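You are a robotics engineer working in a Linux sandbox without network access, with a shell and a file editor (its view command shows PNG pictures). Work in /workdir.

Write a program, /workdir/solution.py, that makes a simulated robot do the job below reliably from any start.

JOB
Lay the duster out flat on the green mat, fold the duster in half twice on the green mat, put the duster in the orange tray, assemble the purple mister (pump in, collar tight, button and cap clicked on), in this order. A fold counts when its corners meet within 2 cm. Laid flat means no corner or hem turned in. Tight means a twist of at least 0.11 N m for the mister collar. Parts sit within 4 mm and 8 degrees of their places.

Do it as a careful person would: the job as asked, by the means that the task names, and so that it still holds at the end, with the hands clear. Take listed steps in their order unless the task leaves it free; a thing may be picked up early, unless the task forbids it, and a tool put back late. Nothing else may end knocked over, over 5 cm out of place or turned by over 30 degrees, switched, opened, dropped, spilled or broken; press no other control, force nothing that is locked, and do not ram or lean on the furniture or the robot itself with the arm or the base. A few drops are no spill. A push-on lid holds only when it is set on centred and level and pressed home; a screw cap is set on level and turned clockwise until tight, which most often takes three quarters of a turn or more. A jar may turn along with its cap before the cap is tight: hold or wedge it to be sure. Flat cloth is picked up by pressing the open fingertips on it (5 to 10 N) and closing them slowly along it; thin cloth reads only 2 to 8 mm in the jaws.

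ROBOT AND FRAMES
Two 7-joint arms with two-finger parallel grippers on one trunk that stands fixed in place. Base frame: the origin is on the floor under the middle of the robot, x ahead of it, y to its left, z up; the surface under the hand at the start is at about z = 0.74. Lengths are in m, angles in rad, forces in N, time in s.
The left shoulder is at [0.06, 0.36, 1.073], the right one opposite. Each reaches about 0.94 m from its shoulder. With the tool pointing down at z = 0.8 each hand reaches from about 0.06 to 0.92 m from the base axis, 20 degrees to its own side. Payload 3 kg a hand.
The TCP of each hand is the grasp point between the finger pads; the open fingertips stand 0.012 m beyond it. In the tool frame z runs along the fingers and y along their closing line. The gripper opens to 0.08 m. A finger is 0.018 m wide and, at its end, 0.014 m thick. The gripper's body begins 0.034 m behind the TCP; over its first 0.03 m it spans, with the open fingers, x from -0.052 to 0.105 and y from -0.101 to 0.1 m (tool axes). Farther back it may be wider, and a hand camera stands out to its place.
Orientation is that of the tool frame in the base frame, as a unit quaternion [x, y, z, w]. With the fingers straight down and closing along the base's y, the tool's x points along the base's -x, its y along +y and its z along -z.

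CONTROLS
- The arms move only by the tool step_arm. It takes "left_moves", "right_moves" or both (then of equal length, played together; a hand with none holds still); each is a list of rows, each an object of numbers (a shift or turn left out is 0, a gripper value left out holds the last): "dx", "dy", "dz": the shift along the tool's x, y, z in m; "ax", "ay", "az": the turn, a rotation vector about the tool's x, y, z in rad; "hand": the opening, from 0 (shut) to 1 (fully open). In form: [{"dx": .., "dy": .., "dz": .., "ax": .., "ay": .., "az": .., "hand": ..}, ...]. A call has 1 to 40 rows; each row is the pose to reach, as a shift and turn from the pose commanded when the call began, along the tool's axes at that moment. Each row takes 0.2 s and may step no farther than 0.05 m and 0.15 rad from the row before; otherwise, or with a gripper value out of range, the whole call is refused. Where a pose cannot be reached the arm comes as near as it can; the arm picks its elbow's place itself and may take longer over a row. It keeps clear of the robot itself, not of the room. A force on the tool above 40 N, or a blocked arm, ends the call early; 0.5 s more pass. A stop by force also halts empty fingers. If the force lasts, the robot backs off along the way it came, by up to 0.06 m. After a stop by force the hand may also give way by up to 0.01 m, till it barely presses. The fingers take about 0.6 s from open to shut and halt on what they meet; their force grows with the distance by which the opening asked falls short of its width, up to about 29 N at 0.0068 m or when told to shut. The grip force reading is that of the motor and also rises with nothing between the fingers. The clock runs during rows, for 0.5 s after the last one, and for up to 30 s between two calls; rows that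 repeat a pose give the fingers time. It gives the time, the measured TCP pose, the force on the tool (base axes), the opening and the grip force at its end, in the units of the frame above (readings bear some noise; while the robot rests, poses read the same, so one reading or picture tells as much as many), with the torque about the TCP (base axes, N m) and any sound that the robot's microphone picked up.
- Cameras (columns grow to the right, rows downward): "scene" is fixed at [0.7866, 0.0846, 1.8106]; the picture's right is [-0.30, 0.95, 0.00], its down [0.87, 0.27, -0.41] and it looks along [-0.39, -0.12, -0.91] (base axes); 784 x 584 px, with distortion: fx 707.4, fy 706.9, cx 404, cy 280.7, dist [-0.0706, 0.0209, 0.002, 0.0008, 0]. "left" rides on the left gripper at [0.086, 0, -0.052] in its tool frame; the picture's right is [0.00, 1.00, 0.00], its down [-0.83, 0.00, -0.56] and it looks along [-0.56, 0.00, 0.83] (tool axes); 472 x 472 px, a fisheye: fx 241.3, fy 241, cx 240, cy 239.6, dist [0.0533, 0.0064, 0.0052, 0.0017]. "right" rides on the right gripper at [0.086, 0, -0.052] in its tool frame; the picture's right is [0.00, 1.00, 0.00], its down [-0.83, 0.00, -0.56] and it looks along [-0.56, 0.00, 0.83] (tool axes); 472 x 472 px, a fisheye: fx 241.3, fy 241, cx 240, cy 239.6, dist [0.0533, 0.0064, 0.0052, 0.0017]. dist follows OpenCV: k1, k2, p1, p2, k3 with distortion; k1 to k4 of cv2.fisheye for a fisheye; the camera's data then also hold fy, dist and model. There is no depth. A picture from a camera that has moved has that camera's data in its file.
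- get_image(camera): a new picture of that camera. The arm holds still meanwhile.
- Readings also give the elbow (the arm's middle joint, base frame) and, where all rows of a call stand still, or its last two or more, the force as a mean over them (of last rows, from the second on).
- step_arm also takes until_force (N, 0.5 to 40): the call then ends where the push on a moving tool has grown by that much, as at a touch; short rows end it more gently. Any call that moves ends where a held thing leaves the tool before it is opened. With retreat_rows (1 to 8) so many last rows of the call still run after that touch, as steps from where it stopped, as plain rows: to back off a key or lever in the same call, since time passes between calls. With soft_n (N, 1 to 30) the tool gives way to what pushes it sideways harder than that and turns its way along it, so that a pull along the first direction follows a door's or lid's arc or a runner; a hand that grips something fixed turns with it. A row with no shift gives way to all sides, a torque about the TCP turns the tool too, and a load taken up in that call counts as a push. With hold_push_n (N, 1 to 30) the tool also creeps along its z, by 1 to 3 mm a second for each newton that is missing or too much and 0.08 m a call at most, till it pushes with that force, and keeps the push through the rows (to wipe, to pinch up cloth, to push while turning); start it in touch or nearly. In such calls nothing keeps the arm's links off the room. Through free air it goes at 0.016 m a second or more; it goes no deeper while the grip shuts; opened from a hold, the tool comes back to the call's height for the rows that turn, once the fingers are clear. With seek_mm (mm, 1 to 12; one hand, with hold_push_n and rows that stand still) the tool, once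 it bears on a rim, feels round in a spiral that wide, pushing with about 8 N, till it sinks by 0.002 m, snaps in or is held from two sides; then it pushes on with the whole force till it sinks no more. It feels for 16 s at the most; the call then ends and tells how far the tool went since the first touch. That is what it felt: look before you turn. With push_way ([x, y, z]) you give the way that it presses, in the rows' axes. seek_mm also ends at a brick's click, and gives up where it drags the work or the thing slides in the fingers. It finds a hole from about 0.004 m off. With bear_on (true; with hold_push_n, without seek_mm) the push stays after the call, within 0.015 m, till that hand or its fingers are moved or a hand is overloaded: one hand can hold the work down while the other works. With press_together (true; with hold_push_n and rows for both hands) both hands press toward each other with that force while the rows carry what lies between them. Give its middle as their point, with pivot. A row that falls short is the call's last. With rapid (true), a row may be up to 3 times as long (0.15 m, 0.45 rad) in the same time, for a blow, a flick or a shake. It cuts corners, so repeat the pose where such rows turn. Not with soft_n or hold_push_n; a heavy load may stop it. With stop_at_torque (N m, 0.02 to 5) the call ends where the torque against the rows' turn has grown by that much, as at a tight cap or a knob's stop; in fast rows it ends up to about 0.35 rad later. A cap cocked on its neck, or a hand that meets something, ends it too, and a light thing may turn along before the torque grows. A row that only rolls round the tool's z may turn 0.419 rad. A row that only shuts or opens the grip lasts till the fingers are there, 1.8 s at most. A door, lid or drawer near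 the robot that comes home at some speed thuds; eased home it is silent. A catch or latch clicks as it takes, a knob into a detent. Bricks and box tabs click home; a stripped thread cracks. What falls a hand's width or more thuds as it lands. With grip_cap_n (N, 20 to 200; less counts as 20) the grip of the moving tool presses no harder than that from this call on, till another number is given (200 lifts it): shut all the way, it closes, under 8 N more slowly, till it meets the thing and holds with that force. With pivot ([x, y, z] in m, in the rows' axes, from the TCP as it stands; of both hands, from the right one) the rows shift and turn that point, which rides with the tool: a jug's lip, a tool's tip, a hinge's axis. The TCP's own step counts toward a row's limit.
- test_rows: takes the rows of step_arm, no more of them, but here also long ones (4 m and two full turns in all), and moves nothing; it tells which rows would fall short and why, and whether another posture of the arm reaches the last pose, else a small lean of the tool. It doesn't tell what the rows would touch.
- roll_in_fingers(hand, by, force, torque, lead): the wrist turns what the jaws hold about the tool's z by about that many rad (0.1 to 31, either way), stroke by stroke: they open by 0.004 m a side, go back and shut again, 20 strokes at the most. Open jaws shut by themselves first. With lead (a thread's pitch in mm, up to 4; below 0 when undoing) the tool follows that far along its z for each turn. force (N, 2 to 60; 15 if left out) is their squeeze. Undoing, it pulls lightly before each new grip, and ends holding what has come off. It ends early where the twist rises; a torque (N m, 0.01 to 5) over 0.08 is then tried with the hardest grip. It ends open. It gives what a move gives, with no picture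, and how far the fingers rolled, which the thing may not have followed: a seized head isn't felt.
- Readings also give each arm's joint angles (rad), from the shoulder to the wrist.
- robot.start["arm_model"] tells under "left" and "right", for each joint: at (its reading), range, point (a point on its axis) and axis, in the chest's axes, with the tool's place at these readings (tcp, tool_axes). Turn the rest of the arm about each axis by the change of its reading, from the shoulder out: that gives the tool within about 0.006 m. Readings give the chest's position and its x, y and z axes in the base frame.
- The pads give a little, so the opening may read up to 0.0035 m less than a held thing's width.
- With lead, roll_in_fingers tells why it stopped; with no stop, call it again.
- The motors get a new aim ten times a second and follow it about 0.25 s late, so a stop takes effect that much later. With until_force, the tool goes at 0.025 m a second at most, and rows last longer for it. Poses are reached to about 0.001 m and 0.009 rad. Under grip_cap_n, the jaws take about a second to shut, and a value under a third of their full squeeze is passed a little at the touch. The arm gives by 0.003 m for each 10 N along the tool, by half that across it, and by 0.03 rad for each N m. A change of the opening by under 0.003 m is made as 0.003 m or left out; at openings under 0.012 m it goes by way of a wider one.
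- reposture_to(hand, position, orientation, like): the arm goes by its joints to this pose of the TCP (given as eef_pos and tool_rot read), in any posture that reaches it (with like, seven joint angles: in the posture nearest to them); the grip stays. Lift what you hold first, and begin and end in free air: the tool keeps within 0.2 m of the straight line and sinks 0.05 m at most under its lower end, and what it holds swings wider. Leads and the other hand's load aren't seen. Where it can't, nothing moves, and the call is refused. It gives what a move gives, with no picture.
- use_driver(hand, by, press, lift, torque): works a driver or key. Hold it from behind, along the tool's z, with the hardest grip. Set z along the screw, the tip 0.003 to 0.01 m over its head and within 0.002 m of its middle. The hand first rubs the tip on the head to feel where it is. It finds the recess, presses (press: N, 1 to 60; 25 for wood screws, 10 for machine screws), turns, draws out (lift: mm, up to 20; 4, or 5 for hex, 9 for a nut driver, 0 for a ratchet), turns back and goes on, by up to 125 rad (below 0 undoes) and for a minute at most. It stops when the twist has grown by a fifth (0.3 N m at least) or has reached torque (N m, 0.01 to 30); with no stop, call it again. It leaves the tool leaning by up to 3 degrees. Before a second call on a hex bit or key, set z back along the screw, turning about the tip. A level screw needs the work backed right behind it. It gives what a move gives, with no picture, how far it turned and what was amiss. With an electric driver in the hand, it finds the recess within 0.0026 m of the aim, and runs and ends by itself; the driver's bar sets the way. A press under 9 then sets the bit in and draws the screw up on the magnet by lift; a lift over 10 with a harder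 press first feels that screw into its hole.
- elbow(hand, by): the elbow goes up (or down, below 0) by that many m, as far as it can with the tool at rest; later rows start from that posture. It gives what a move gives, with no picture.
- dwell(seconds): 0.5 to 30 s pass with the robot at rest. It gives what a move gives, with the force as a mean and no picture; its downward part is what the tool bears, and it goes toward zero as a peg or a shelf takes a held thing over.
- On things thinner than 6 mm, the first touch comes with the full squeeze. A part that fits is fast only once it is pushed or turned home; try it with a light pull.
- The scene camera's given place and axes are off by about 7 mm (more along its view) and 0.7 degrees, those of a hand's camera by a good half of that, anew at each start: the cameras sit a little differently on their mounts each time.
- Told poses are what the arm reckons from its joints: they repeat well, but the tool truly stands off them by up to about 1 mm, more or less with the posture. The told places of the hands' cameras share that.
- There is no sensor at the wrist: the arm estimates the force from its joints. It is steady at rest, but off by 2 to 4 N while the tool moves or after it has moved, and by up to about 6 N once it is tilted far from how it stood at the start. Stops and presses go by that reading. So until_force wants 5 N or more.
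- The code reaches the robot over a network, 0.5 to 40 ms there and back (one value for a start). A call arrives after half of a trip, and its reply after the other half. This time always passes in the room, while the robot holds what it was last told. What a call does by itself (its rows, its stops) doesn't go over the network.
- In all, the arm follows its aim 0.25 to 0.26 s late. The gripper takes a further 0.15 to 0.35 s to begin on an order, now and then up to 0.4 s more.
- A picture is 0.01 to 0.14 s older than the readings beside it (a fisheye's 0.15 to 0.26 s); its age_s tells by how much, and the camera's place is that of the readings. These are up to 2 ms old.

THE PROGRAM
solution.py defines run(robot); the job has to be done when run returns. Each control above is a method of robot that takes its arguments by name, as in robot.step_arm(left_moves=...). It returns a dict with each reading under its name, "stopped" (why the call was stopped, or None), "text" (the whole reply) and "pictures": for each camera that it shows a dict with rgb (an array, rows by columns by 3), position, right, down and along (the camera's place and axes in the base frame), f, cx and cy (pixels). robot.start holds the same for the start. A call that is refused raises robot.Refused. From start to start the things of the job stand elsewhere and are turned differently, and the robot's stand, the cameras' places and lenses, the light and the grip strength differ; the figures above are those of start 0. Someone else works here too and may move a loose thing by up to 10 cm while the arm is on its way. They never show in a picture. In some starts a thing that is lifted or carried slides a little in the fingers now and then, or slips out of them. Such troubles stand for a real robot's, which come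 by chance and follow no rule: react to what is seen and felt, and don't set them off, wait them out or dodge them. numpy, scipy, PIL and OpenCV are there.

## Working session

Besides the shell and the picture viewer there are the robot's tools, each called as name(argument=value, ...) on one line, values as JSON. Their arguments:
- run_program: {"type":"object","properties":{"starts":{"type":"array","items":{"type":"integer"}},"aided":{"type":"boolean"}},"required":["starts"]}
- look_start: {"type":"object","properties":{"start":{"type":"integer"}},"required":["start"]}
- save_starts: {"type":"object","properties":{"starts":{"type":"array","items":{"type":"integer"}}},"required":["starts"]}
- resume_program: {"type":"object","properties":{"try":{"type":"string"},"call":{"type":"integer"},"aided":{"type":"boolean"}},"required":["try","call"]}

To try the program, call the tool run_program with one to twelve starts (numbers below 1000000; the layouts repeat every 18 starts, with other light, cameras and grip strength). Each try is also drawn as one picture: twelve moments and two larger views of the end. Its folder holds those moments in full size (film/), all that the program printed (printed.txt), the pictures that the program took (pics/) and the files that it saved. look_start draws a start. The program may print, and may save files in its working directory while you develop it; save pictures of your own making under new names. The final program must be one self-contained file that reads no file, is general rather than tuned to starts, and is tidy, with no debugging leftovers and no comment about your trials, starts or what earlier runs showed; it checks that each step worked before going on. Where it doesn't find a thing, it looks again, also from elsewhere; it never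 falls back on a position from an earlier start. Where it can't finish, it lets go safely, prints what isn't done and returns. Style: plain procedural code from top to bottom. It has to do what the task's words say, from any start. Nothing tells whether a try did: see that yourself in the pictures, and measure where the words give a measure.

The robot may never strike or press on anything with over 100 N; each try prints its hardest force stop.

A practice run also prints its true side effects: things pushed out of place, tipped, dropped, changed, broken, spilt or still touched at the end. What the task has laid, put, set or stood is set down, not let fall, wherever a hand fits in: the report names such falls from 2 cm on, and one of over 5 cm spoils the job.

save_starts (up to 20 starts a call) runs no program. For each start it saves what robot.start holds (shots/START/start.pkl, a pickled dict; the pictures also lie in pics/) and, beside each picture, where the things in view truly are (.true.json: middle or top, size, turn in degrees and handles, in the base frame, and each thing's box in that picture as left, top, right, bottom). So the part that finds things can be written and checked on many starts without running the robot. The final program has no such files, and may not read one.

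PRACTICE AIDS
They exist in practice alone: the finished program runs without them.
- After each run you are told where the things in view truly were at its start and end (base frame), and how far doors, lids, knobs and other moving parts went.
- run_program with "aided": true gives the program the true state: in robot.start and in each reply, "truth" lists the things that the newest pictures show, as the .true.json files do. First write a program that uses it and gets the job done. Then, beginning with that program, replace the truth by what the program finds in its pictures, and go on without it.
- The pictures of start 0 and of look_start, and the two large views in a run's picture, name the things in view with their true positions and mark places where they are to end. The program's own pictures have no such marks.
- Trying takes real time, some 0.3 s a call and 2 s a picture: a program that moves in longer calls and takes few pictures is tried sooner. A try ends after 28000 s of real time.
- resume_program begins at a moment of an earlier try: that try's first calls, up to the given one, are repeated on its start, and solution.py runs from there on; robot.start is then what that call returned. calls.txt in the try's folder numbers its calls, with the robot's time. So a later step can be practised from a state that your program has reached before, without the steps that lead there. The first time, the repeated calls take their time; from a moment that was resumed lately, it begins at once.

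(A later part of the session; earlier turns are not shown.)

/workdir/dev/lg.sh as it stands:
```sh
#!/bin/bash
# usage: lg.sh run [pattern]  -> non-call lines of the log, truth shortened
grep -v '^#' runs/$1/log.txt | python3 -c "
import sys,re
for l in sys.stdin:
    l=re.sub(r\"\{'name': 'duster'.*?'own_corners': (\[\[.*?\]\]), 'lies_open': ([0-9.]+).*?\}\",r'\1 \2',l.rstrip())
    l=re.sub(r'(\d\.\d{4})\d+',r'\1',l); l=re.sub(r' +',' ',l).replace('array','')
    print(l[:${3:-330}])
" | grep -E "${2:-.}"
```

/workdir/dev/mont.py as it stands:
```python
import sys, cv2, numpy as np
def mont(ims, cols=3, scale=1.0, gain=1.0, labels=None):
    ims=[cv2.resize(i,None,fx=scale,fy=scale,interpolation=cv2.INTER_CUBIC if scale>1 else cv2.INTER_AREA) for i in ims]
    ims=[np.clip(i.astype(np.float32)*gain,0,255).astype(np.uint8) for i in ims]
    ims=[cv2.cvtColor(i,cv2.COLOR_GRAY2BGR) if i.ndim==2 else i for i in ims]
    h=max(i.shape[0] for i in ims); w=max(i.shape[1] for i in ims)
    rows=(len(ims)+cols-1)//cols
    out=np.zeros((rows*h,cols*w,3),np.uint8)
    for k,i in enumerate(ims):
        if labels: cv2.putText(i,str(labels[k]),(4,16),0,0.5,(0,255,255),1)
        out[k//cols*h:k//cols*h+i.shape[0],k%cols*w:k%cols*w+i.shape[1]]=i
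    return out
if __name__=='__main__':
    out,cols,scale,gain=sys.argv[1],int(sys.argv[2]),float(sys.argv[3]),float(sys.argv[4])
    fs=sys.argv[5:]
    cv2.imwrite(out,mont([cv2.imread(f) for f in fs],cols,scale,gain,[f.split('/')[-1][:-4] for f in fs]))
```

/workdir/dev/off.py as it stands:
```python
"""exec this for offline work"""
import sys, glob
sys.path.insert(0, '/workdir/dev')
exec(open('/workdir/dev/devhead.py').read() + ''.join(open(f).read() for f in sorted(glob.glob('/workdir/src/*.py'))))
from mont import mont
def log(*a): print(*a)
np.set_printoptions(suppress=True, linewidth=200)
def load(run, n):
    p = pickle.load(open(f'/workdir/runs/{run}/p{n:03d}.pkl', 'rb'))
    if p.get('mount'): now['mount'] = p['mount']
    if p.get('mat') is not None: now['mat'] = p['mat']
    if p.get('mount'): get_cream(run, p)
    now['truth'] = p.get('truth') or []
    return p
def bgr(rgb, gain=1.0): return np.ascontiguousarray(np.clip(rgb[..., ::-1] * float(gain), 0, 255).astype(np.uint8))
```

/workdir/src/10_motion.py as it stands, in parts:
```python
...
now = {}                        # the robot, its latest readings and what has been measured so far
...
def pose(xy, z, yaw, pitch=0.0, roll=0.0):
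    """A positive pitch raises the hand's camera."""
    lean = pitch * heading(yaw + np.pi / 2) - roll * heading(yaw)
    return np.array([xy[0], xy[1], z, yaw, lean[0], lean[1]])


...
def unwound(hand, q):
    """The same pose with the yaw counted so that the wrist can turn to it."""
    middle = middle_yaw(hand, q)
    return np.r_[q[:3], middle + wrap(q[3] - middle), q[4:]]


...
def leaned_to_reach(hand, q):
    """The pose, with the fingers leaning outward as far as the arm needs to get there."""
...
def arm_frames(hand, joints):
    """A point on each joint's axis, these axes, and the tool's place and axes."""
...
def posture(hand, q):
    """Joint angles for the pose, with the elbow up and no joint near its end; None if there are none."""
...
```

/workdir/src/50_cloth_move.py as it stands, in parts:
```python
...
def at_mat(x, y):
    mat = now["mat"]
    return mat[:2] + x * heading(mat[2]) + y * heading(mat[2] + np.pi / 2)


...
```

View /workdir/v/a.png

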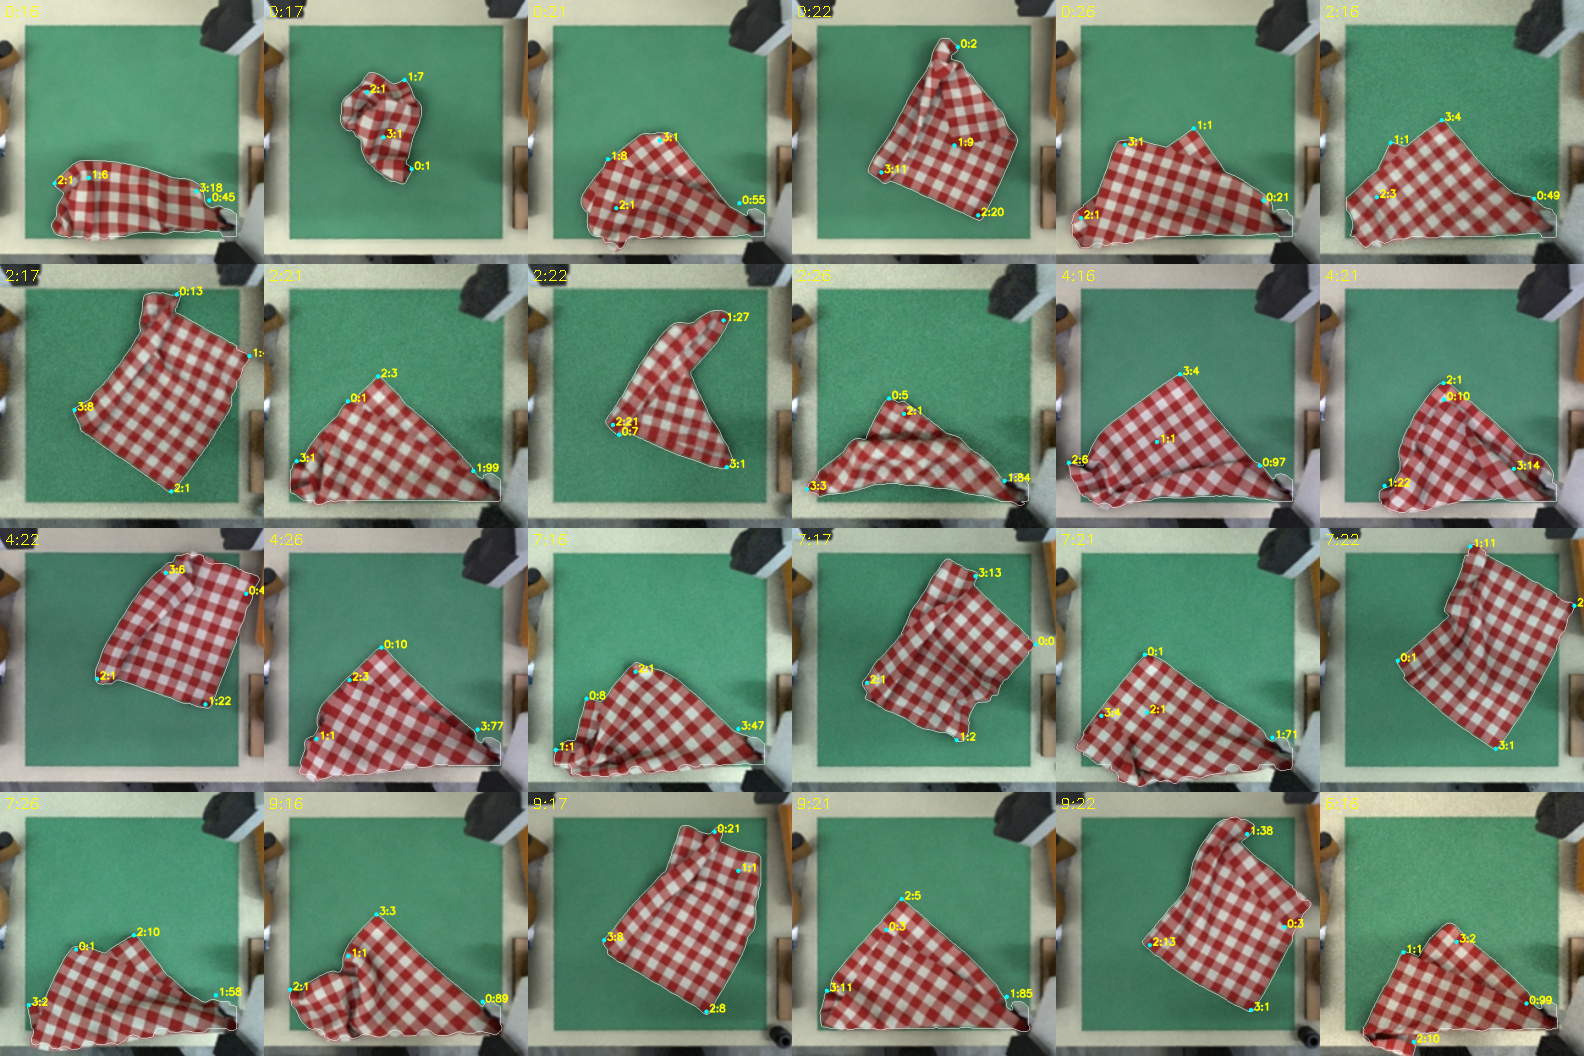

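```bash
cd /workdir && ls runs/021_start6 | head -30; ls -d runs/02[01]_* ; for d in runs/021_*; do echo == $d; bash dev/lg.sh $(basename $d) 'LOOK|APEX|MISS' 130; done; grep -n "def lay_out_left_side" -A22 dev/old50.py
```

```text
calls.txt
film
film.png
log.txt
moves.pkl
p001.pkl
p002.pkl
p003.pkl
p004.pkl
p005.pkl
p006.pkl
p007.pkl
p008.pkl
p009.pkl
p010.pkl
p011.pkl
p012.pkl
p013.pkl
p014.pkl
p015.pkl
p016.pkl
p017.pkl
p018.pkl
p019.pkl
pics
printed.txt
solution.py
runs/020_start15
runs/021_start0
runs/021_start10
runs/021_start14
runs/021_start15
runs/021_start17
runs/021_start3
runs/021_start6
runs/021_start7
== runs/021_start0
LOOK 9 flat? call 37 t 36.6 0.345 [(np.float64(0.187), np.float64(0.012)), (np.float64(0.156), np.float64(0.007)), (np.float64(0.2
MISS
LOOK 13 flat? call 70 t 93.4 0.218 [(np.float64(0.099), np.float64(0.01)), (np.float64(0.057), np.float64(0.003)), (np.float64(0.1
APEX 17 [(([0.0322, 0.0984]), 1.5794, np.float64(0.2791))] [[0.52, 0.082, 0.744], [0.4, -0.074, 0.772], [0.553, 0.165, 0.753], [0.
LOOK 22 end call 122 t 177.5 0.397 [(np.float64(0.324), np.float64(0.03)), (np.float64(0.31), np.float64(0.024)), (np.float64(0.23
== runs/021_start10
LOOK 9 flat? call 37 t 38.9 0.258 [(np.float64(0.098), np.float64(0.008)), (np.float64(0.163), np.float64(0.006)), (np.float64(0.2
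APEX 13 [(([0.0066, 0.0184]), 1.6300, np.float64(0.2015))] [[0.499, 0.009, 0.8], [0.583, 0.266, 0.744], [0.501, 0.343, 0.744], [0.
LOOK 18 flat? call 88 t 121.1 0.75 [(np.float64(0.208), np.float64(0.006)), (np.float64(0.054), np.float64(0.01)), (np.float64(0.2
APEX 22 [(([0.0440, 0.0678]), 1.5378, np.float64(0.2631))] [[0.612, 0.224, 0.745], [0.49, 0.019, 0.805], [0.663, 0.236, 0.754], [0
LOOK 27 end call 139 t 201.0 0.712 [(np.float64(0.241), np.float64(0.006)), (np.float64(0.175), np.float64(0.023)), (np.float64(0.
== runs/021_start14
LOOK 9 flat? call 37 t 37.1 0.241 [(np.float64(0.272), np.float64(0.044)), (np.float64(0.115), np.float64(0.009)), (np.float64(0.0
APEX 13 [(([0.0091 , 0.0803]), 2.0143, np.float64(0.2509))] [[0.69, 0.194, 0.75], [0.492, 0.3, 0.744], [0.687, 0.152, 0.744], [0.5
LOOK 18 flat? call 88 t 110.7 0.634 [(np.float64(0.254), np.float64(0.012)), (np.float64(0.382), np.float64(0.133)), (np.float64(0
APEX 22 [(([-0.0191, 0.0821]), 1.7387, np.float64(0.2374))] [[0.646, 0.091, 0.746], [0.53, 0.295, 0.747], [0.656, 0.201, 0.744], [
LOOK 27 end call 139 t 190.6 0.607 [(np.float64(0.298), np.float64(0.034)), (np.float64(0.349), np.float64(0.032)), (np.float64(0.
== runs/021_start15
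LOOK 9 flat? call 37 t 36.7 0.267 [(np.float64(0.108), np.float64(0.038)), (np.float64(0.188), np.float64(0.008)), (np.float64(0.1
APEX 13 [(([0.0280, 0.0107]), 1.6176, np.float64(0.2122))] [[0.453, -0.127, 0.789], [0.538, 0.129, 0.744], [0.421, 0.26, 0.741], [
MISS
LOOK 18 flat? call 87 t 108.8 0.273 [(np.float64(0.115), np.float64(0.009)), (np.float64(0.082), np.float64(0.011)), (np.float64(0
APEX 26 [(([0.0026, 0.0965 ]), 2.1483, np.float64(0.2605))] [[0.585, 0.047, 0.744], [0.44, -0.125, 0.802], [0.588, 0.107, 0.754], 
MISS
LOOK 31 end call 141 t 181.0 0.212 [(np.float64(0.105), np.float64(0.017)), (np.float64(0.107), np.float64(0.01)), (np.float64(0.0
== runs/021_start17
LOOK 9 flat? call 37 t 39.6 0.272 [(np.float64(0.23), np.float64(0.044)), (np.float64(0.12), np.float64(0.006)), (np.float64(0.127
APEX 13 [(([0.0428, 0.0802 ]), 1.5853, np.float64(0.2716))] [[0.714, 0.248, 0.752], [0.535, 0.372, 0.768], [0.667, 0.189, 0.746], 
LOOK 18 flat? call 89 t 122.8 0.639 [(np.float64(0.304), np.float64(0.019)), (np.float64(0.386), np.float64(0.055)), (np.float64(0
APEX 22 [(([0.0114, 0.0515]), 1.7151, np.float64(0.2294))] [[0.548, 0.033, 0.838], [0.686, 0.229, 0.752], [0.454, 0.266, 0.741], [
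LOOK 27 end call 140 t 207.4 0.416 [(np.float64(0.241), np.float64(0.084)), (np.float64(0.259), np.float64(0.053)), (np.float64(0.
== runs/021_start3
LOOK 9 flat? call 37 t 37.3 0.321 [(np.float64(0.053), np.float64(0.015)), (np.float64(0.111), np.float64(0.018)), (np.float64(0.0
APEX 13 [(([0.0345, 0.0103]), 1.6114, np.float64(0.2169))] [[0.385, -0.038, 0.833], [0.484, 0.208, 0.744], [0.414, 0.33, 0.741], [
LOOK 18 flat? call 88 t 123.5 0.794 [(np.float64(0.316), np.float64(0.021)), (np.float64(0.258), np.float64(0.008)), (np.float64(0
MISS
LOOK 22 end call 112 t 159.0 0.794 [(np.float64(0.316), np.float64(0.022)), (np.float64(0.258), np.float64(0.007)), (np.float64(0.
== runs/021_start6
LOOK 9 flat? call 37 t 35.9 0.218 [(np.float64(0.132), np.float64(0.011)), (np.float64(0.099), np.float64(0.004)), (np.float64(0.1
APEX 13 [(([-0.0009, 0.0112]), 1.6847, np.float64(0.1911))] [[0.346, -0.07, 0.798], [0.388, 0.156, 0.744], [0.376, 0.159, 0.75], [
LOOK 18 flat? call 88 t 116.5 0.938 [(np.float64(0.293), np.float64(0.006)), (np.float64(0.295), np.float64(0.01)), (np.float64(0.
MISS no pinch pose {'left': ([ 0.3192 , 0.0337, 0.757 , -0.6717, 0.0622 ,
MISS
LOOK 19 end call 97 t 124.9 0.938 [(np.float64(0.292), np.float64(0.006)), (np.float64(0.295), np.float64(0.01)), (np.float64(0.27
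== runs/021_start7
LOOK 9 flat? call 37 t 37.1 0.277 [(np.float64(0.147), np.float64(0.01)), (np.float64(0.156), np.float64(0.02)), (np.float64(0.212
APEX 13 [(([-0.0005, 0.0189]), 1.5597, np.float64(0.1969)), (([-0.0830 , 0.1474]), 1.6323, np.float64(0.2769))] [[0.441, 0.365, 0.
LOOK 18 flat? call 89 t 116.3 0.776 [(np.float64(0.285), np.float64(0.011)), (np.float64(0.275), np.float64(0.013)), (np.float64(0
MISS no pinch pose {'left': ([ 0.4176, 0.1362, 0.757 , -0.5320 , 0.0507,
MISS
LOOK 19 end call 98 t 124.3 0.777 [(np.float64(0.286), np.float64(0.011)), (np.float64(0.273), np.float64(0.014)), (np.float64(0.1
```

```bash
cd /workdir && sed -n '/^#7[0-9] /,/^#9[7] /p' runs/049_start2/log.txt | sed -e "s/{'name.*//" | cut -c1-260; grep -n "^#\(6[5-9]\|7[0-9]\|80\) " runs/021_start6/log.txt | cut -c1-260
```

```text
#70 t=87.0 (8s)  n1  L [0.417, 0.2677, 0.8] [-1.45, 0.0, 0.0] F[0.7, -1.5, -2.3] w0.0396 J[0.3, 0.2, -0.0, 2.8, 0.0, 0.2, -1.2] 
#71 t=88.1 (5s)  n3  L [0.4473, 0.2679, 0.9007] [-1.45, 0.0, 0.0] F[0.2, -1.1, -0.1] w0.0396 J[0.3, -0.1, -0.0, 2.7, -0.0, 0.5, -1.2] 
#72 t=90.5 (12s) reposture_to n0 {'hand': 'right', 'position': [0.43904278245568357, -0.006004450638745967, 0.815], 'like': [0.6606094399249303, 0.3878282149090386, -0.01867058043676254, 2.3704992853879077, -1.2403695538395412, 0.12763585710201916, 0.290700198
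#73 t=91.2 (4s)  n1  L [0.4469, 0.2679, 0.9792] [-1.45, 0.0, 0.0] F[0.7, 0.6, -1.5] w0.0396 J[0.3, -0.3, -0.0, 2.7, -0.0, 0.8, -1.2] 
#74 t=93.9 (16s) reposture_to n0 {'hand': 'left', 'position': [0.6414759298415832, 0.20085521951305185, 1.058614850873306], 'like': [0.2720125315024581, 0.44678443985922783, -0.0005198286502267401, 1.433517442804923, -0.011024860010614378, 1.6607513907039313, 
#75 t=95.3 (6s)  n2  L [0.6411, 0.2017, 1.0587] [-0.3, 0.12, 0.38] F[-2.2, -0.7, -0.4] w0.0796 J[0.3, 0.4, -0.0, 1.4, -0.0, 1.7, -0.0] 
#76 image left -> p016
APEX 16 [(array([0.02443707, 0.01742291]), 1.6482916750583883, np.float64(0.21380188085009244))] 
#77 t=98.7 (16s) reposture_to n0 {'hand': 'left', 'position': [0.5563971717028326, 0.15422053420882892, 0.98], 'like': [0.41333827198344025, 0.06465585861186705, 2.2044660104747177e-05, 2.2517524966380424, -0.12805988561121534, 0.7865433405795808, -1.921258805
#78 t=100.0 (9s)  n4  L [0.5564, 0.1536, 0.7964] [-2.42, 0.06, -0.08] F[0.7, -0.9, 0.5] w0.0556 J[0.4, 0.5, -0.0, 2.3, -0.2, 0.4, -1.8] 
#79 t=100.7 (4s)  n1  L [0.5562, 0.1539, 0.7697] [-2.43, 0.07, -0.08] F[-0.5, -0.6, 0.8] w0.0556 J[0.4, 0.5, -0.0, 2.3, -0.2, 0.3, -1.8] 
#80 t=102.0 (7s)  n4  L [0.5568, 0.154, 0.7582] [-2.43, 0.07, -0.08] F[-0.3, -0.4, 7.0] w0.0556 J[0.4, 0.6, -0.0, 2.2, -0.2, 0.3, -1.8] 
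#81 t=104.5 (15s)  n1  L [0.5577, 0.1542, 0.7575] [-2.43, 0.06, -0.08] F[0.3, 0.4, 5.4] w0.0023 J[0.4, 0.6, -0.0, 2.2, -0.2, 0.3, -1.8] 
PINCH -0.002 [('left', 0.7575, 0.0023, 5.4)]
#82 t=105.6 (10s)  n3  L [0.5572, 0.1545, 0.8538] [-2.43, 0.06, -0.08] F[0.1, -2.1, -2.4] w0.0023 J[0.4, 0.3, 0.0, 2.3, -0.2, 0.5, -1.9] R [0.438, -0.0062, 0.914] [1.57, 0.1, -0.34] F[-1.7, -1.1, -0.2] w0.0018 J[0.5, 0.1, 0.2, 2.5, -0.7, 0.3, -0.2] 
#83 t=109.6 (22s)  n17  L [0.4014, -0.0089, 1.0017] [-0.57, 0.0, -0.0] F[4.5, -5.0, 0.9] w0.0022 J[0.4, -0.1, 0.4, 2.3, 0.0, 0.9, 0.2] R [0.611, -0.1426, 1.0207] [2.57, -0.0, -0.01] F[-6.8, 1.6, -2.3] w0.0018 J[0.4, 0.2, -0.1, 2.0, 0.0, 1.0, -2.2] 
READY None 0.0022 0.0018 
#84 t=112.3 (15s)  n11  L [0.5472, 0.2199, 0.8029] [-0.57, -0.0, -0.0] F[5.0, -5.1, 1.9] w0.0022 J[0.2, 0.4, 0.1, 2.4, -0.1, 0.4, -0.2] R [0.7578, 0.0862, 0.823] [2.57, 0.16, -0.25] F[-5.4, 2.6, 0.7] w0.0018 J[0.6, 1.1, -0.0, 1.1, 0.0, 0.7, -2.0] 
LAID None 0.0022 0.0018 
#85 t=114.0 (12s)  n6  L [0.5257, 0.1867, 0.7671] [-0.57, 0.0, -0.0] F[5.9, -3.5, 3.5] w0.0022 J[0.3, 0.5, 0.1, 2.4, -0.1, 0.3, -0.2] R [0.7363, 0.0523, 0.7847] [2.57, 0.16, -0.25] F[-4.9, 3.6, -1.2] w0.0018 J[0.6, 1.0, -0.0, 1.3, 0.0, 0.5, -2.0] 
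#86 t=116.5 (13s)  n1  L [0.5268, 0.1847, 0.7684] [-0.58, -0.0, -0.0] F[0.1, -0.9, -1.4] w0.0302 J[0.3, 0.5, 0.1, 2.4, -0.1, 0.3, -0.2] R [0.7352, 0.0525, 0.7831] [2.57, 0.16, -0.25] F[0.1, -0.1, 1.0] w0.0299 J[0.6, 1.0, -0.0, 1.3, 0.0, 0.5, -2.0] 
#87 t=117.5 (5s)  n2  L [0.5235, 0.1882, 0.8446] [-0.57, 0.0, -0.0] F[1.1, 0.3, -1.1] w0.0302 J[0.3, 0.3, 0.1, 2.4, -0.1, 0.5, -0.2] R [0.7376, 0.0504, 0.8668] [2.57, 0.16, -0.25] F[-1.6, -0.2, -1.2] w0.0299 J[0.6, 0.9, -0.0, 1.4, 0.0, 0.6, -2.0] 
#88 t=118.6 (1s)  n1  L [0.5239, 0.1882, 0.8445] [-0.57, 0.0, -0.0] F[1.1, 0.3, -1.0] w0.0 J[0.3, 0.3, 0.1, 2.4, -0.1, 0.5, -0.2] R [0.7385, 0.051, 0.8664] [2.57, 0.16, -0.26] F[-1.2, 0.5, -0.2] w0.0 J[0.6, 0.9, -0.0, 1.4, 0.0, 0.6, -2.0] 
#89 t=119.7 (3s)  n1  L [0.5239, 0.1882, 0.8445] [-0.57, 0.0, -0.0] F[1.1, 0.3, -1.1] w0.0301 J[0.3, 0.3, 0.1, 2.4, -0.1, 0.5, -0.2] R [0.7385, 0.051, 0.8664] [2.57, 0.16, -0.26] F[-1.2, 0.7, -0.4] w0.0301 J[0.6, 0.9, -0.0, 1.4, 0.0, 0.6, -2.0] 
#90 t=120.8 (1s)  n2  R [0.7387, 0.0506, 0.9805] [2.57, 0.16, -0.26] F[-0.5, -2.1, 0.9] w0.0301 J[0.6, 0.7, -0.0, 1.3, 0.0, 0.8, -2.0] 
#91 t=124.5 (4s) reposture_to n0 {'hand': 'right', 'position': [0.4, -0.30167006553490916, 1.08], 'like': [0.17260411507432008, -0.6511145844726001, -0.0029775844538362617, 2.657526938883642, -0.0019646625887962516, 1.1354106033736862, 0.170948791030743], 'ori
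#92 t=125.2 (1s)  n1  R [0.4008, -0.3023, 1.0798] [-0.01, 0.0, -0.0] F[0.7, 0.0, -0.4] w0.0301 J[0.2, -0.7, 0.0, 2.7, 0.0, 1.1, 0.2] 
#93 t=126.1 (2s)  n2  L [0.5242, 0.1888, 0.98] [-0.57, 0.0, -0.0] F[1.5, -0.5, -1.3] w0.0301 J[0.3, -0.0, 0.1, 2.4, 0.0, 0.8, -0.2] 
#94 t=128.5 (3s) reposture_to n0 {'hand': 'left', 'position': [0.6336175503367603, 0.1183299344650908, 1.058614850873306], 'like': [0.3532958050580047, 0.4979685380985443, -0.0004987081503940511, 1.3587208982250034, 0.1355603547333025, 1.6612997085904395, 0.33
#95 t=129.9 (1s)  n2  L [0.633, 0.1189, 1.0594] [0.0, -0.0, 0.4] F[-1.3, 0.0, -0.9] w0.0796 J[0.3, 0.5, 0.0, 1.4, 0.1, 1.7, 0.3] 
#96 image left -> p017
LOOK 17 flat? call 96 t 129.9 0.693 [(169, 31), (65, 5), (257, 30), (231, 11), (287, 18)] 
#97 t=132.8 (3s) reposture_to n0 {'hand': 'left', 'position': [0.586156058652562, 0.14682993446509082, 0.98], 'like': [0.40868241245907794, 0.1778313071540114, -4.8650384824322375e-05, 2.0804830988502316, -0.11976568172421471, 0.9179161489488626, -1.1792613176
73:#65 t=85.0 (8s) reposture_to n0 {'hand': 'left', 'position': [0.4299062342833809, 0.09295654136444144, 0.98], 'like': [0.6514829526627367, -0.14529288563775028, 0.00021200795739350145, 2.4967347696582762, -0.1409722498764979, 0.7855260430209403, -1.56750182
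74:#66 t=86.4 (5s)  n4  L [0.429, 0.0944, 0.7968] [-2.32, 0.07, -0.07] F[-1.2, 0.1, 0.1] w0.0559 J[0.6, 0.3, -0.0, 2.5, -0.3, 0.3, -1.4] 
75:#67 t=87.1 (2s)  n1  L [0.4304, 0.092, 0.7689] [-2.32, 0.07, -0.07] F[0.5, 1.4, 0.2] w0.0559 J[0.6, 0.4, -0.0, 2.5, -0.3, 0.2, -1.4] 
76:#68 t=88.3 (3s)  n3  L [0.4297, 0.0925, 0.7582] [-2.32, 0.08, -0.07] F[0.3, 2.2, 5.4] w0.0562 J[0.7, 0.4, -0.1, 2.5, -0.4, 0.2, -1.3] 
77:#69 t=90.8 (9s)  n1  L [0.4299, 0.0925, 0.7583] [-2.32, 0.08, -0.07] F[0.5, 1.9, 10.4] w0.0024 J[0.7, 0.4, -0.1, 2.5, -0.4, 0.2, -1.4] 
79:#70 t=92.0 (6s)  n3  L [0.4295, 0.0933, 0.8542] [-2.32, 0.08, -0.07] F[0.0, 1.4, -0.9] w0.0024 J[0.6, 0.2, 0.0, 2.5, -0.3, 0.4, -1.5] R [0.3395, -0.0581, 0.9154] [1.57, 0.1, -0.35] F[-0.1, -0.8, -0.5] w0.0019 J[1.1, -0.2, -0.4, 2.8, -0.9, 0.3, 0.0] 
80:#71 t=95.9 (17s)  n17  L [0.3001, -0.0577, 1.0011] [-0.57, 0.0, 0.0] F[0.8, 0.7, 0.2] w0.0024 J[0.6, -0.1, 0.4, 2.4, 0.1, 0.9, 0.4] R [0.513, -0.1925, 1.051] [2.57, -0.01, -0.01] F[-0.1, -0.9, 0.1] w0.0019 J[1.7, -0.5, -1.2, 2.3, -0.5, 1.1, -1.8] 
82:#72 image left -> p014
83:#73 image right -> p015
84:#74 t=99.3 (13s)  n11  L [0.4464, 0.169, 0.7721] [-0.57, -0.0, -0.0] F[-0.3, 1.0, 0.7] w0.0024 J[0.3, 0.4, 0.1, 2.6, -0.2, 0.2, 0.0] R [0.6562, 0.0347, 0.8222] [2.57, -0.0, 0.0] F[-0.3, -0.3, 0.2] w0.0019 J[1.1, 1.0, -0.6, 1.4, 0.6, 0.9, -2.3] 
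86:#75 image left -> p016
87:#76 image right -> p017
88:#77 t=101.2 (6s)  n6  L [0.4391, 0.1555, 0.7578] [-0.57, -0.0, -0.0] F[2.1, 0.1, 7.8] w0.0024 J[0.4, 0.4, 0.1, 2.6, -0.2, 0.2, 0.1] 
90:#78 t=102.9 (6s)  n6  L [0.4576, 0.1874, 0.7568] [-0.57, -0.0, -0.0] F[0.2, -3.6, 7.1] w0.0554 J[0.3, 0.4, 0.1, 2.6, -0.2, 0.2, -0.0] 
92:#79 t=104.0 (3s)  n2  L [0.4576, 0.1903, 0.8336] [-0.57, -0.0, -0.0] F[0.6, 0.7, 0.8] w0.0557 J[0.2, 0.2, 0.2, 2.6, -0.1, 0.4, -0.1] 
93:#80 t=105.5 (3s)  n1  R [0.656, 0.0346, 0.8225] [2.57, -0.0, 0.0] F[0.4, 0.3, 0.1] w0.0799 J[1.1, 0.9, -0.6, 1.5, 0.6, 0.9, -2.3] 
```

```bash
cd /workdir && for d in runs/049_start{11,13,14,15,16,17}; do echo == $d; grep -v '^#' $d/log.txt | sed -e "s/{'name.*//" -e 's/array//g' -e 's/np.float64//g' -E -e 's/([0-9]\.[0-9]{4})[0-9]+/\1/g' | grep -v '^TRAYBOX\|^FOUND\|^mat\|^HANG\|^LAID None' | cut -c1-130 | tr '\n' '|'; echo; done; python3 dev/tops.py 6 0.55 049_start11:16,17,21,22,26,27 049_start13:16,17,21,22,26 049_start14:16,17,21,22,26 049_start15:16,17,21 049_start16:16,17,21 049_start17:16,17
```

```text
== runs/049_start11
LOOK 12 flat? call 48 t 56.5 0.268 [(135, 36), (163, 11), (132, 6), (123, 15), (73, 6)] |PINCH 0.002 [('left', 0.7598, 0.0024, 4.4)]|TAKEN 0.0024 0.0019 |READY None 0.0025 0.0018 |APEX 16 [] |MISS|LOOK 17 flat? call 97 t 131.4 0.199 [(139, 21), (93, 20), (187, 100)] |PINCH 0.002 [('left', 0.7618, 0.0068, 6.5)]|TAKEN 0.0024 0.0019 |READY None 0.0023 0.0019 |APEX 21 [(([-0.0321,  0.0641 ]), 1.4854, (0.2148))] |PINCH -0.002 [('left', 0.7592, 0.0029, 7.2)]|READY None 0.0027 0.0019 |LOOK 22 flat? call 145 t 216.6 0.292 [(82, 11), (206, 48), (283, 11), (199, 21)] |PINCH 0.002 [('left', 0.76, 0.0056, 3.9)]|TAKEN 0.003 0.0021 |READY None 0.0029 0.0021 |APEX 26 [(([0.0277, 0.0447]), 1.5841, (0.2350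))] |PINCH -0.002 [('left', 0.7586, 0.0025, 13.5)]|READY None 0.0024 0.0022 |RESULT not flat|
== runs/049_start13
LOOK 12 flat? call 48 t 53.4 0.199 [(174, 10), (140, 11), (132, 20), (115, 10)] |PINCH 0.002 [('left', 0.7623, 0.007, 6.8)]|TAKEN 0.0031 0.002 |READY None 0.0031 0.002 |APEX 16 [(([0.0211, 0.0520]), 1.5703, (0.2361))] |PINCH -0.002 [('left', 0.7577, 0.0027, 6.4)]|READY None 0.0027 0.002 |LOOK 17 flat? call 96 t 138.1 0.687 [(201, 34), (295, 7), (216, 4), (246, 6)] |PINCH -0.002 [('left', 0.7583, 0.0059, 6.5)]|MISS|LOOK 18 flat? call 114 t 167.7 0.675 [(247, 7), (201, 34), (285, 7), (216, 2)] |PINCH -0.002 [('left', 0.7575, 0.0023, 5.6)]|TAKEN 0.0023 0.002 |READY None 0.0023 0.002 |APEX 22 [(([0.0341, 0.0292]), 1.4580, (0.2288))] |PINCH -0.002 [('left', 0.7575, 0.0035, 6.7)]|READY None 0.0035 0.002 |RESULT not flat|
== runs/049_start14
LOOK 12 flat? call 48 t 56.4 0.24 [(272, 44), (114, 9), (87, 29), (136, 8)] |PINCH 0.002 [('left', 0.7603, 0.0063, 3.1)]|TAKEN 0.0036 0.0021 |READY None 0.0036 0.0021 |APEX 16 [(([-0.0008,  0.0307]), 2.0277, (0.2055))] |PINCH -0.002 [('left', 0.7582, 0.0027, 7.2)]|READY None 0.0025 0.0021 |LOOK 17 flat? call 96 t 143.2 0.546 [(228, 18), (156, 27), (54, 7), (247, 12), (63, 4), (152, 15)] |PINCH -0.002 [('left', 0.7586, 0.0029, 7.1)]|TAKEN 0.0023 0.0017 |READY None 0.0023 0.0017 |APEX 21 [(([0.0024, 0.0486]), 1.6005, (0.2214))] |PINCH -0.002 [('left', 0.7576, 0.003, 6.4)]|READY None 0.0029 0.0017 |LOOK 22 flat? call 144 t 226.7 0.65 [(295, 7), (175, 5), (297, 7), (201, 4)] |PINCH -0.002 [('left', 0.7577, 0.0023, 10.0)]|TAKEN 0.0023 0.0021 |READY None 0.0023 0.0021 |APEX 26 [(([-0.0294,  0.1125]), 1.6876, (0.2600))] |PINCH -0.002 [('left', 0.7595, 0.0042, 9.5)]|READY None 0.0029 0.0021 |RESULT not flat|
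== runs/049_start15
LOOK 12 flat? call 48 t 52.2 0.266 [(106, 36), (187, 8), (129, 6), (114, 20), (94, 7)] |PINCH 0.002 [('left', 0.7603, 0.0048, 2.7)]|TAKEN 0.0037 0.002 |READY None 0.0037 0.002 |APEX 16 [(([0.0256, 0.0721]), 1.4377, (0.2541))] |PINCH -0.002 [('left', 0.7577, 0.0088, 11.0)]|READY None 0.0027 0.002 |LAID out of reach 0.0027 0.002 |MISS|LOOK 17 flat? call 105 t 138.6 0.274 [(165, 12), (213, 90), (71, 15), (87, 9)] |PINCH 0.002 [('left', 0.7597, 0.0034, 1.2)]|TAKEN 0.0031 0.0027 |READY None 0.0031 0.0027 |APEX 21 [(([-0.0782,  0.0974]), 1.8933, (0.2290))] |PINCH -0.002 [('left', 0.7588, 0.002, 6.5)]|READY None 0.002 0.0027 |LAID out of reach 0.002 0.0027 |MISS|LOOK 22 flat? call 162 t 230.0 0.224 [(98, 14), (76, 12), (99, 23), (181, 82)] |PINCH 0.002 [('left', 0.7623, 0.0054, 7.6)]|TAKEN 0.0041 0.002 |READY None 0.0037 0.002 |APEX 26 [(([-0.0137,  0.1213]), 1.5405, (0.2741))] |PINCH -0.002 [('left', 0.7579, 0.0031, 7.5)]|READY None 0.0031 0.002 |LAID out of reach 0.0031 0.002 |MISS|RESULT not flat|
== runs/049_start16
LOOK 12 flat? call 48 t 53.7 0.281 [(157, 14), (146, 6), (133, 9), (84, 22), (126, 18)] |PINCH 0.002 [('left', 0.7606, 0.0056, 2.8)]|TAKEN 0.0025 0.0018 |READY None 0.0025 0.0018 |APEX 16 [(([0.0275, 0.0148 ]), 1.6095, (0.2144)), (([-0.0785,  0.1533 ]), 1.7858, (0.2836))] |PINCH -0.002 [('left', 0.7575, 0.0044, 8.7)]|READY None 0.0036 0.0018 |LOOK 17 flat? call 96 t 138.1 0.631 [(291, 32), (129, 15), (44, 4), (258, 15), (213, 7)] |PINCH -0.002 [('left', 0.7585, 0.0083, 6.9)]|TAKEN 0.0023 0.0025 |READY None 0.0023 0.0025 |APEX 21 [(([0.0151, 0.0343]), 1.6109, (0.2189))] |PINCH -0.002 [('left', 0.7579, 0.0035, 4.9)]|READY None 0.0035 0.0025 |LOOK 22 flat? call 145 t 223.0 0.313 [(300, 52), (300, 9), (247, 8)] |PINCH 0.002 [('left', 0.7594, 0.0023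, 0.1)]|TAKEN 0.0017 0.002 |READY None 0.0017 0.002 |APEX 26 [] |MISS|RESULT not flat|
== runs/049_start17
LOOK 12 flat? call 48 t 56.0 0.269 [(227, 44), (118, 6), (126, 28), (121, 17)] |PINCH 0.002 [('left', 0.761, 0.0025, 5.4)]|TAKEN 0.0025 0.0025 |READY None 0.0025 0.0025 |APEX 16 [(([0.0378, 0.0311]), 1.5785, (0.2329))] |PINCH -0.002 [('left', 0.7582, 0.0023, 7.6)]|READY None 0.0023 0.0023 |LOOK 17 flat? call 96 t 135.6 0.671 [(292, 15), (368, 109), (226, 9)] |PINCH -0.002 [('left', 0.7586, 0.0, 8.4)]|PINCH -0.003 [('left', 0.7582, 0.0077, 18.0)]|MISS|LOOK 18 flat? call 117 t 170.5 0.653 [(288, 14), (352, 96), (228, 10)] |PINCH -0.002 [('left', 0.7573, 0.0022, 7.2)]|TAKEN 0.0022 0.0031 |READY None 0.0022 0.0031 |APEX 22 [(([-0.0535,  0.0620 ]), 2.0291, (0.2035))] |PINCH -0.002 [('left', 0.7581, 0.0025, 5.5)]|READY None 0.0025 0.0031 |RESULT not flat|
```

View /workdir/v/a.png

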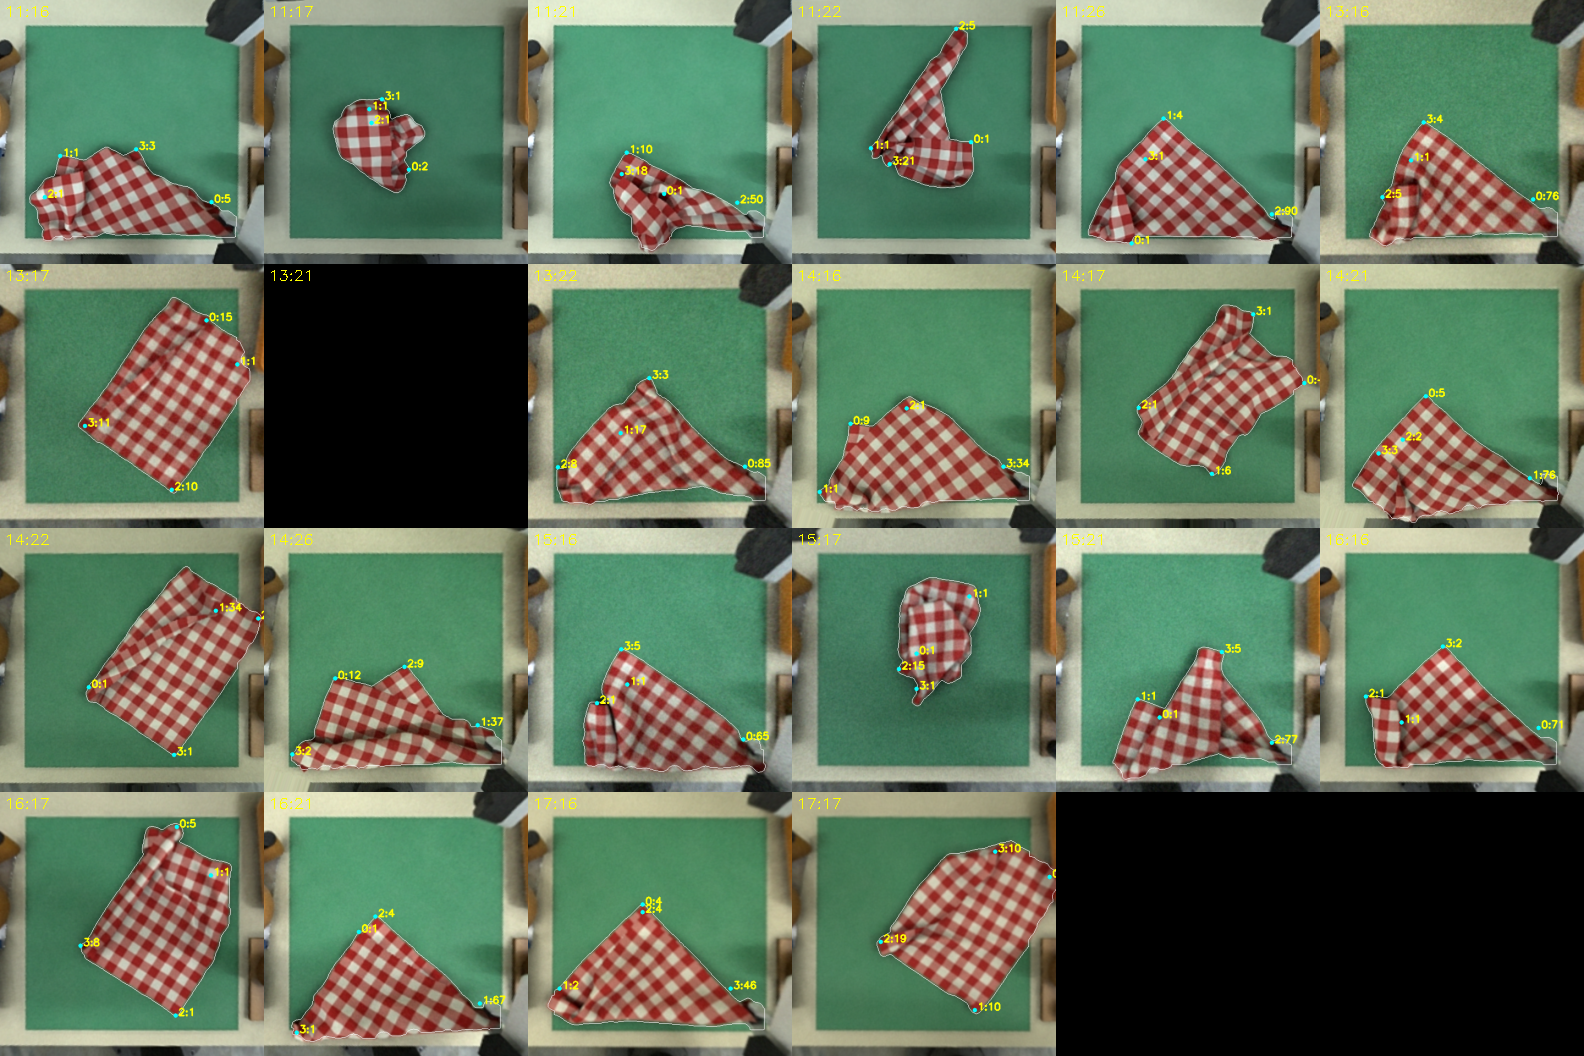

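```bash
cd /workdir && cat > dev/t22.py <<'EOF'
exec(open('/workdir/dev/off.py').read())
st=pickle.load(open('/workdir/shots/0/start.pkl','rb')); now.update({k:v for k,v in st.items() if k!='pictures'})
print(np.array(now['arm_model']['right']['range']).round(2).tolist())
for cx,cy in ((.475,.068),(.525,.218),(.575,.018),(.675,.168)):
    now['mat']=np.array([cx,cy,0,0.195])
    top=leaned_to_reach('left',pose(at_mat(-0.05,0),1.5,-1.2)); print('top',top.round(2),posture('left',top))
    for yaw in (1.7,1.3,0.9):
      for p in (-1.9,-2.3):
        r=[]
        for z in (1.16,1.28):
            q=unwound('right',pose(at_mat(-0.05,0),z,yaw,p)); j=posture('right',q)
            r.append(None if j is None else (j.round(1).tolist(), round(arm_frames('right',j)[0][3:,2].min(),2)))
        print(cx,cy,yaw,p,r)
EOF
python3 dev/t22.py
```

```text
[[-2.86, 2.86], [-1.73, 1.73], [-2.86, 2.86], [0.1, 3.04], [-2.86, 2.86], [-0.58, 3.12], [-3.65, 2.08]]
top [ 0.42  0.07  1.5  -1.2  -0.16 -0.2 ] [ 0.67343626 -0.0801815   0.00116298  1.05803912  0.00022147  1.90365898 -0.52572157]
0.475 0.068 1.7 -1.9 [([0.5, -0.0, -0.0, 2.4, 2.1, 1.6, -2.5], np.float64(1.13)), ([0.6, -0.2, -0.0, 2.3, 2.1, 1.4, -2.2], np.float64(1.25))]
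0.475 0.068 1.7 -2.3 [([0.5, 0.2, 0.0, 2.4, 2.3, 2.0, -2.6], np.float64(1.08)), ([0.6, -0.1, -0.0, 2.4, 2.4, 1.8, -2.4], np.float64(1.19))]
0.475 0.068 1.3 -1.9 [([0.7, -0.2, -0.0, 2.6, 2.5, 1.3, -2.7], np.float64(1.13)), ([0.8, -0.3, -0.0, 2.4, 2.5, 1.0, -2.6], np.float64(1.25))]
0.475 0.068 1.3 -2.3 [([0.6, 0.1, 0.1, 2.6, 2.7, 1.9, -2.8], np.float64(1.08)), ([0.8, -0.2, -0.1, 2.5, 2.7, 1.6, -2.7], np.float64(1.2))]
0.475 0.068 0.9 -1.9 [None, None]
0.475 0.068 0.9 -2.3 [None, None]
top [ 0.48  0.22  1.5  -1.2  -0.06 -0.19] [ 0.33239309 -0.11520787 -0.00216102  1.07012288 -0.00032663  1.98659988 -0.87036815]
0.525 0.218 1.7 -1.9 [([0.7, 0.3, 0.0, 1.9, 2.2, 1.4, -2.5], np.float64(1.13)), ([0.7, 0.2, 0.0, 1.9, 2.2, 1.2, -2.3], np.float64(1.25))]
0.525 0.218 1.7 -2.3 [([0.6, 0.5, 0.1, 1.9, 2.4, 1.7, -2.6], np.float64(1.08)), ([0.7, 0.3, 0.1, 1.9, 2.5, 1.6, -2.4], np.float64(1.19))]
0.525 0.218 1.3 -1.9 [([0.8, 0.2, 0.1, 2.1, 2.7, 1.1, -2.8], np.float64(1.13)), ([0.9, 0.1, 0.0, 1.9, 2.6, 0.9, -2.6], np.float64(1.25))]
0.525 0.218 1.3 -2.3 [([0.6, 0.4, 0.3, 2.0, 2.7, 1.6, -2.9], np.float64(1.09)), ([0.7, 0.2, 0.2, 2.0, 2.8, 1.4, -2.8], np.float64(1.2))]
0.525 0.218 0.9 -1.9 [None, None]
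0.525 0.218 0.9 -2.3 [None, None]
top [ 0.52  0.02  1.5  -1.2  -0.31 -0.42] [ 0.63387478  0.04274295  0.00037207  1.04673858  0.00012086  1.53204254 -0.56616859]
0.575 0.018 1.7 -1.9 [([0.3, 0.2, 0.0, 2.2, 2.0, 1.7, -2.4], np.float64(1.13)), ([0.4, -0.0, -0.0, 2.1, 2.0, 1.6, -2.2], np.float64(1.25))]
0.575 0.018 1.7 -2.3 [([0.3, 0.3, 0.0, 2.2, 2.2, 2.0, -2.5], np.float64(1.07)), ([0.4, 0.1, 0.0, 2.2, 2.3, 1.9, -2.3], np.float64(1.19))]
0.575 0.018 1.3 -1.9 [([0.5, -0.0, -0.0, 2.4, 2.3, 1.4, -2.6], np.float64(1.13)), ([0.5, -0.2, -0.0, 2.3, 2.3, 1.2, -2.4], np.float64(1.25))]
0.575 0.018 1.3 -2.3 [([0.4, 0.2, 0.1, 2.4, 2.5, 1.9, -2.7], np.float64(1.08)), ([0.5, -0.0, -0.0, 2.3, 2.6, 1.6, -2.6], np.float64(1.2))]
0.575 0.018 0.9 -1.9 [None, ([0.6, -0.3, -0.0, 2.3, 2.8, 0.9, -2.8], np.float64(1.25))]
0.575 0.018 0.9 -2.3 [None, None]
top [ 0.62  0.17  1.5  -1.2  -0.19 -0.55] [ 0.32826973  0.05515722 -0.00052412  1.06626947  0.00014103  1.44009975 -0.87266401]
0.675 0.168 1.7 -1.9 [([0.5, 0.6, 0.0, 1.6, 2.1, 1.4, -2.3], np.float64(1.13)), ([0.5, 0.5, 0.0, 1.5, 2.0, 1.3, -2.1], np.float64(1.25))]
0.675 0.168 1.7 -2.3 [([0.5, 0.7, 0.1, 1.5, 2.3, 1.7, -2.4], np.float64(1.07)), ([0.5, 0.6, 0.1, 1.5, 2.3, 1.6, -2.2], np.float64(1.18))]
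0.675 0.168 1.3 -1.9 [([0.6, 0.4, 0.1, 1.8, 2.4, 1.1, -2.6], np.float64(1.13)), ([0.6, 0.3, 0.0, 1.7, 2.4, 1.0, -2.4], np.float64(1.25))]
0.675 0.168 1.3 -2.3 [([0.4, 0.6, 0.2, 1.7, 2.5, 1.6, -2.7], np.float64(1.08)), ([0.5, 0.4, 0.2, 1.7, 2.6, 1.4, -2.6], np.float64(1.2))]
0.675 0.168 0.9 -1.9 [None, None]
0.675 0.168 0.9 -2.3 [([0.3, 0.6, 0.5, 1.8, 2.8, 1.5, -3.2], np.float64(1.09)), None]
```

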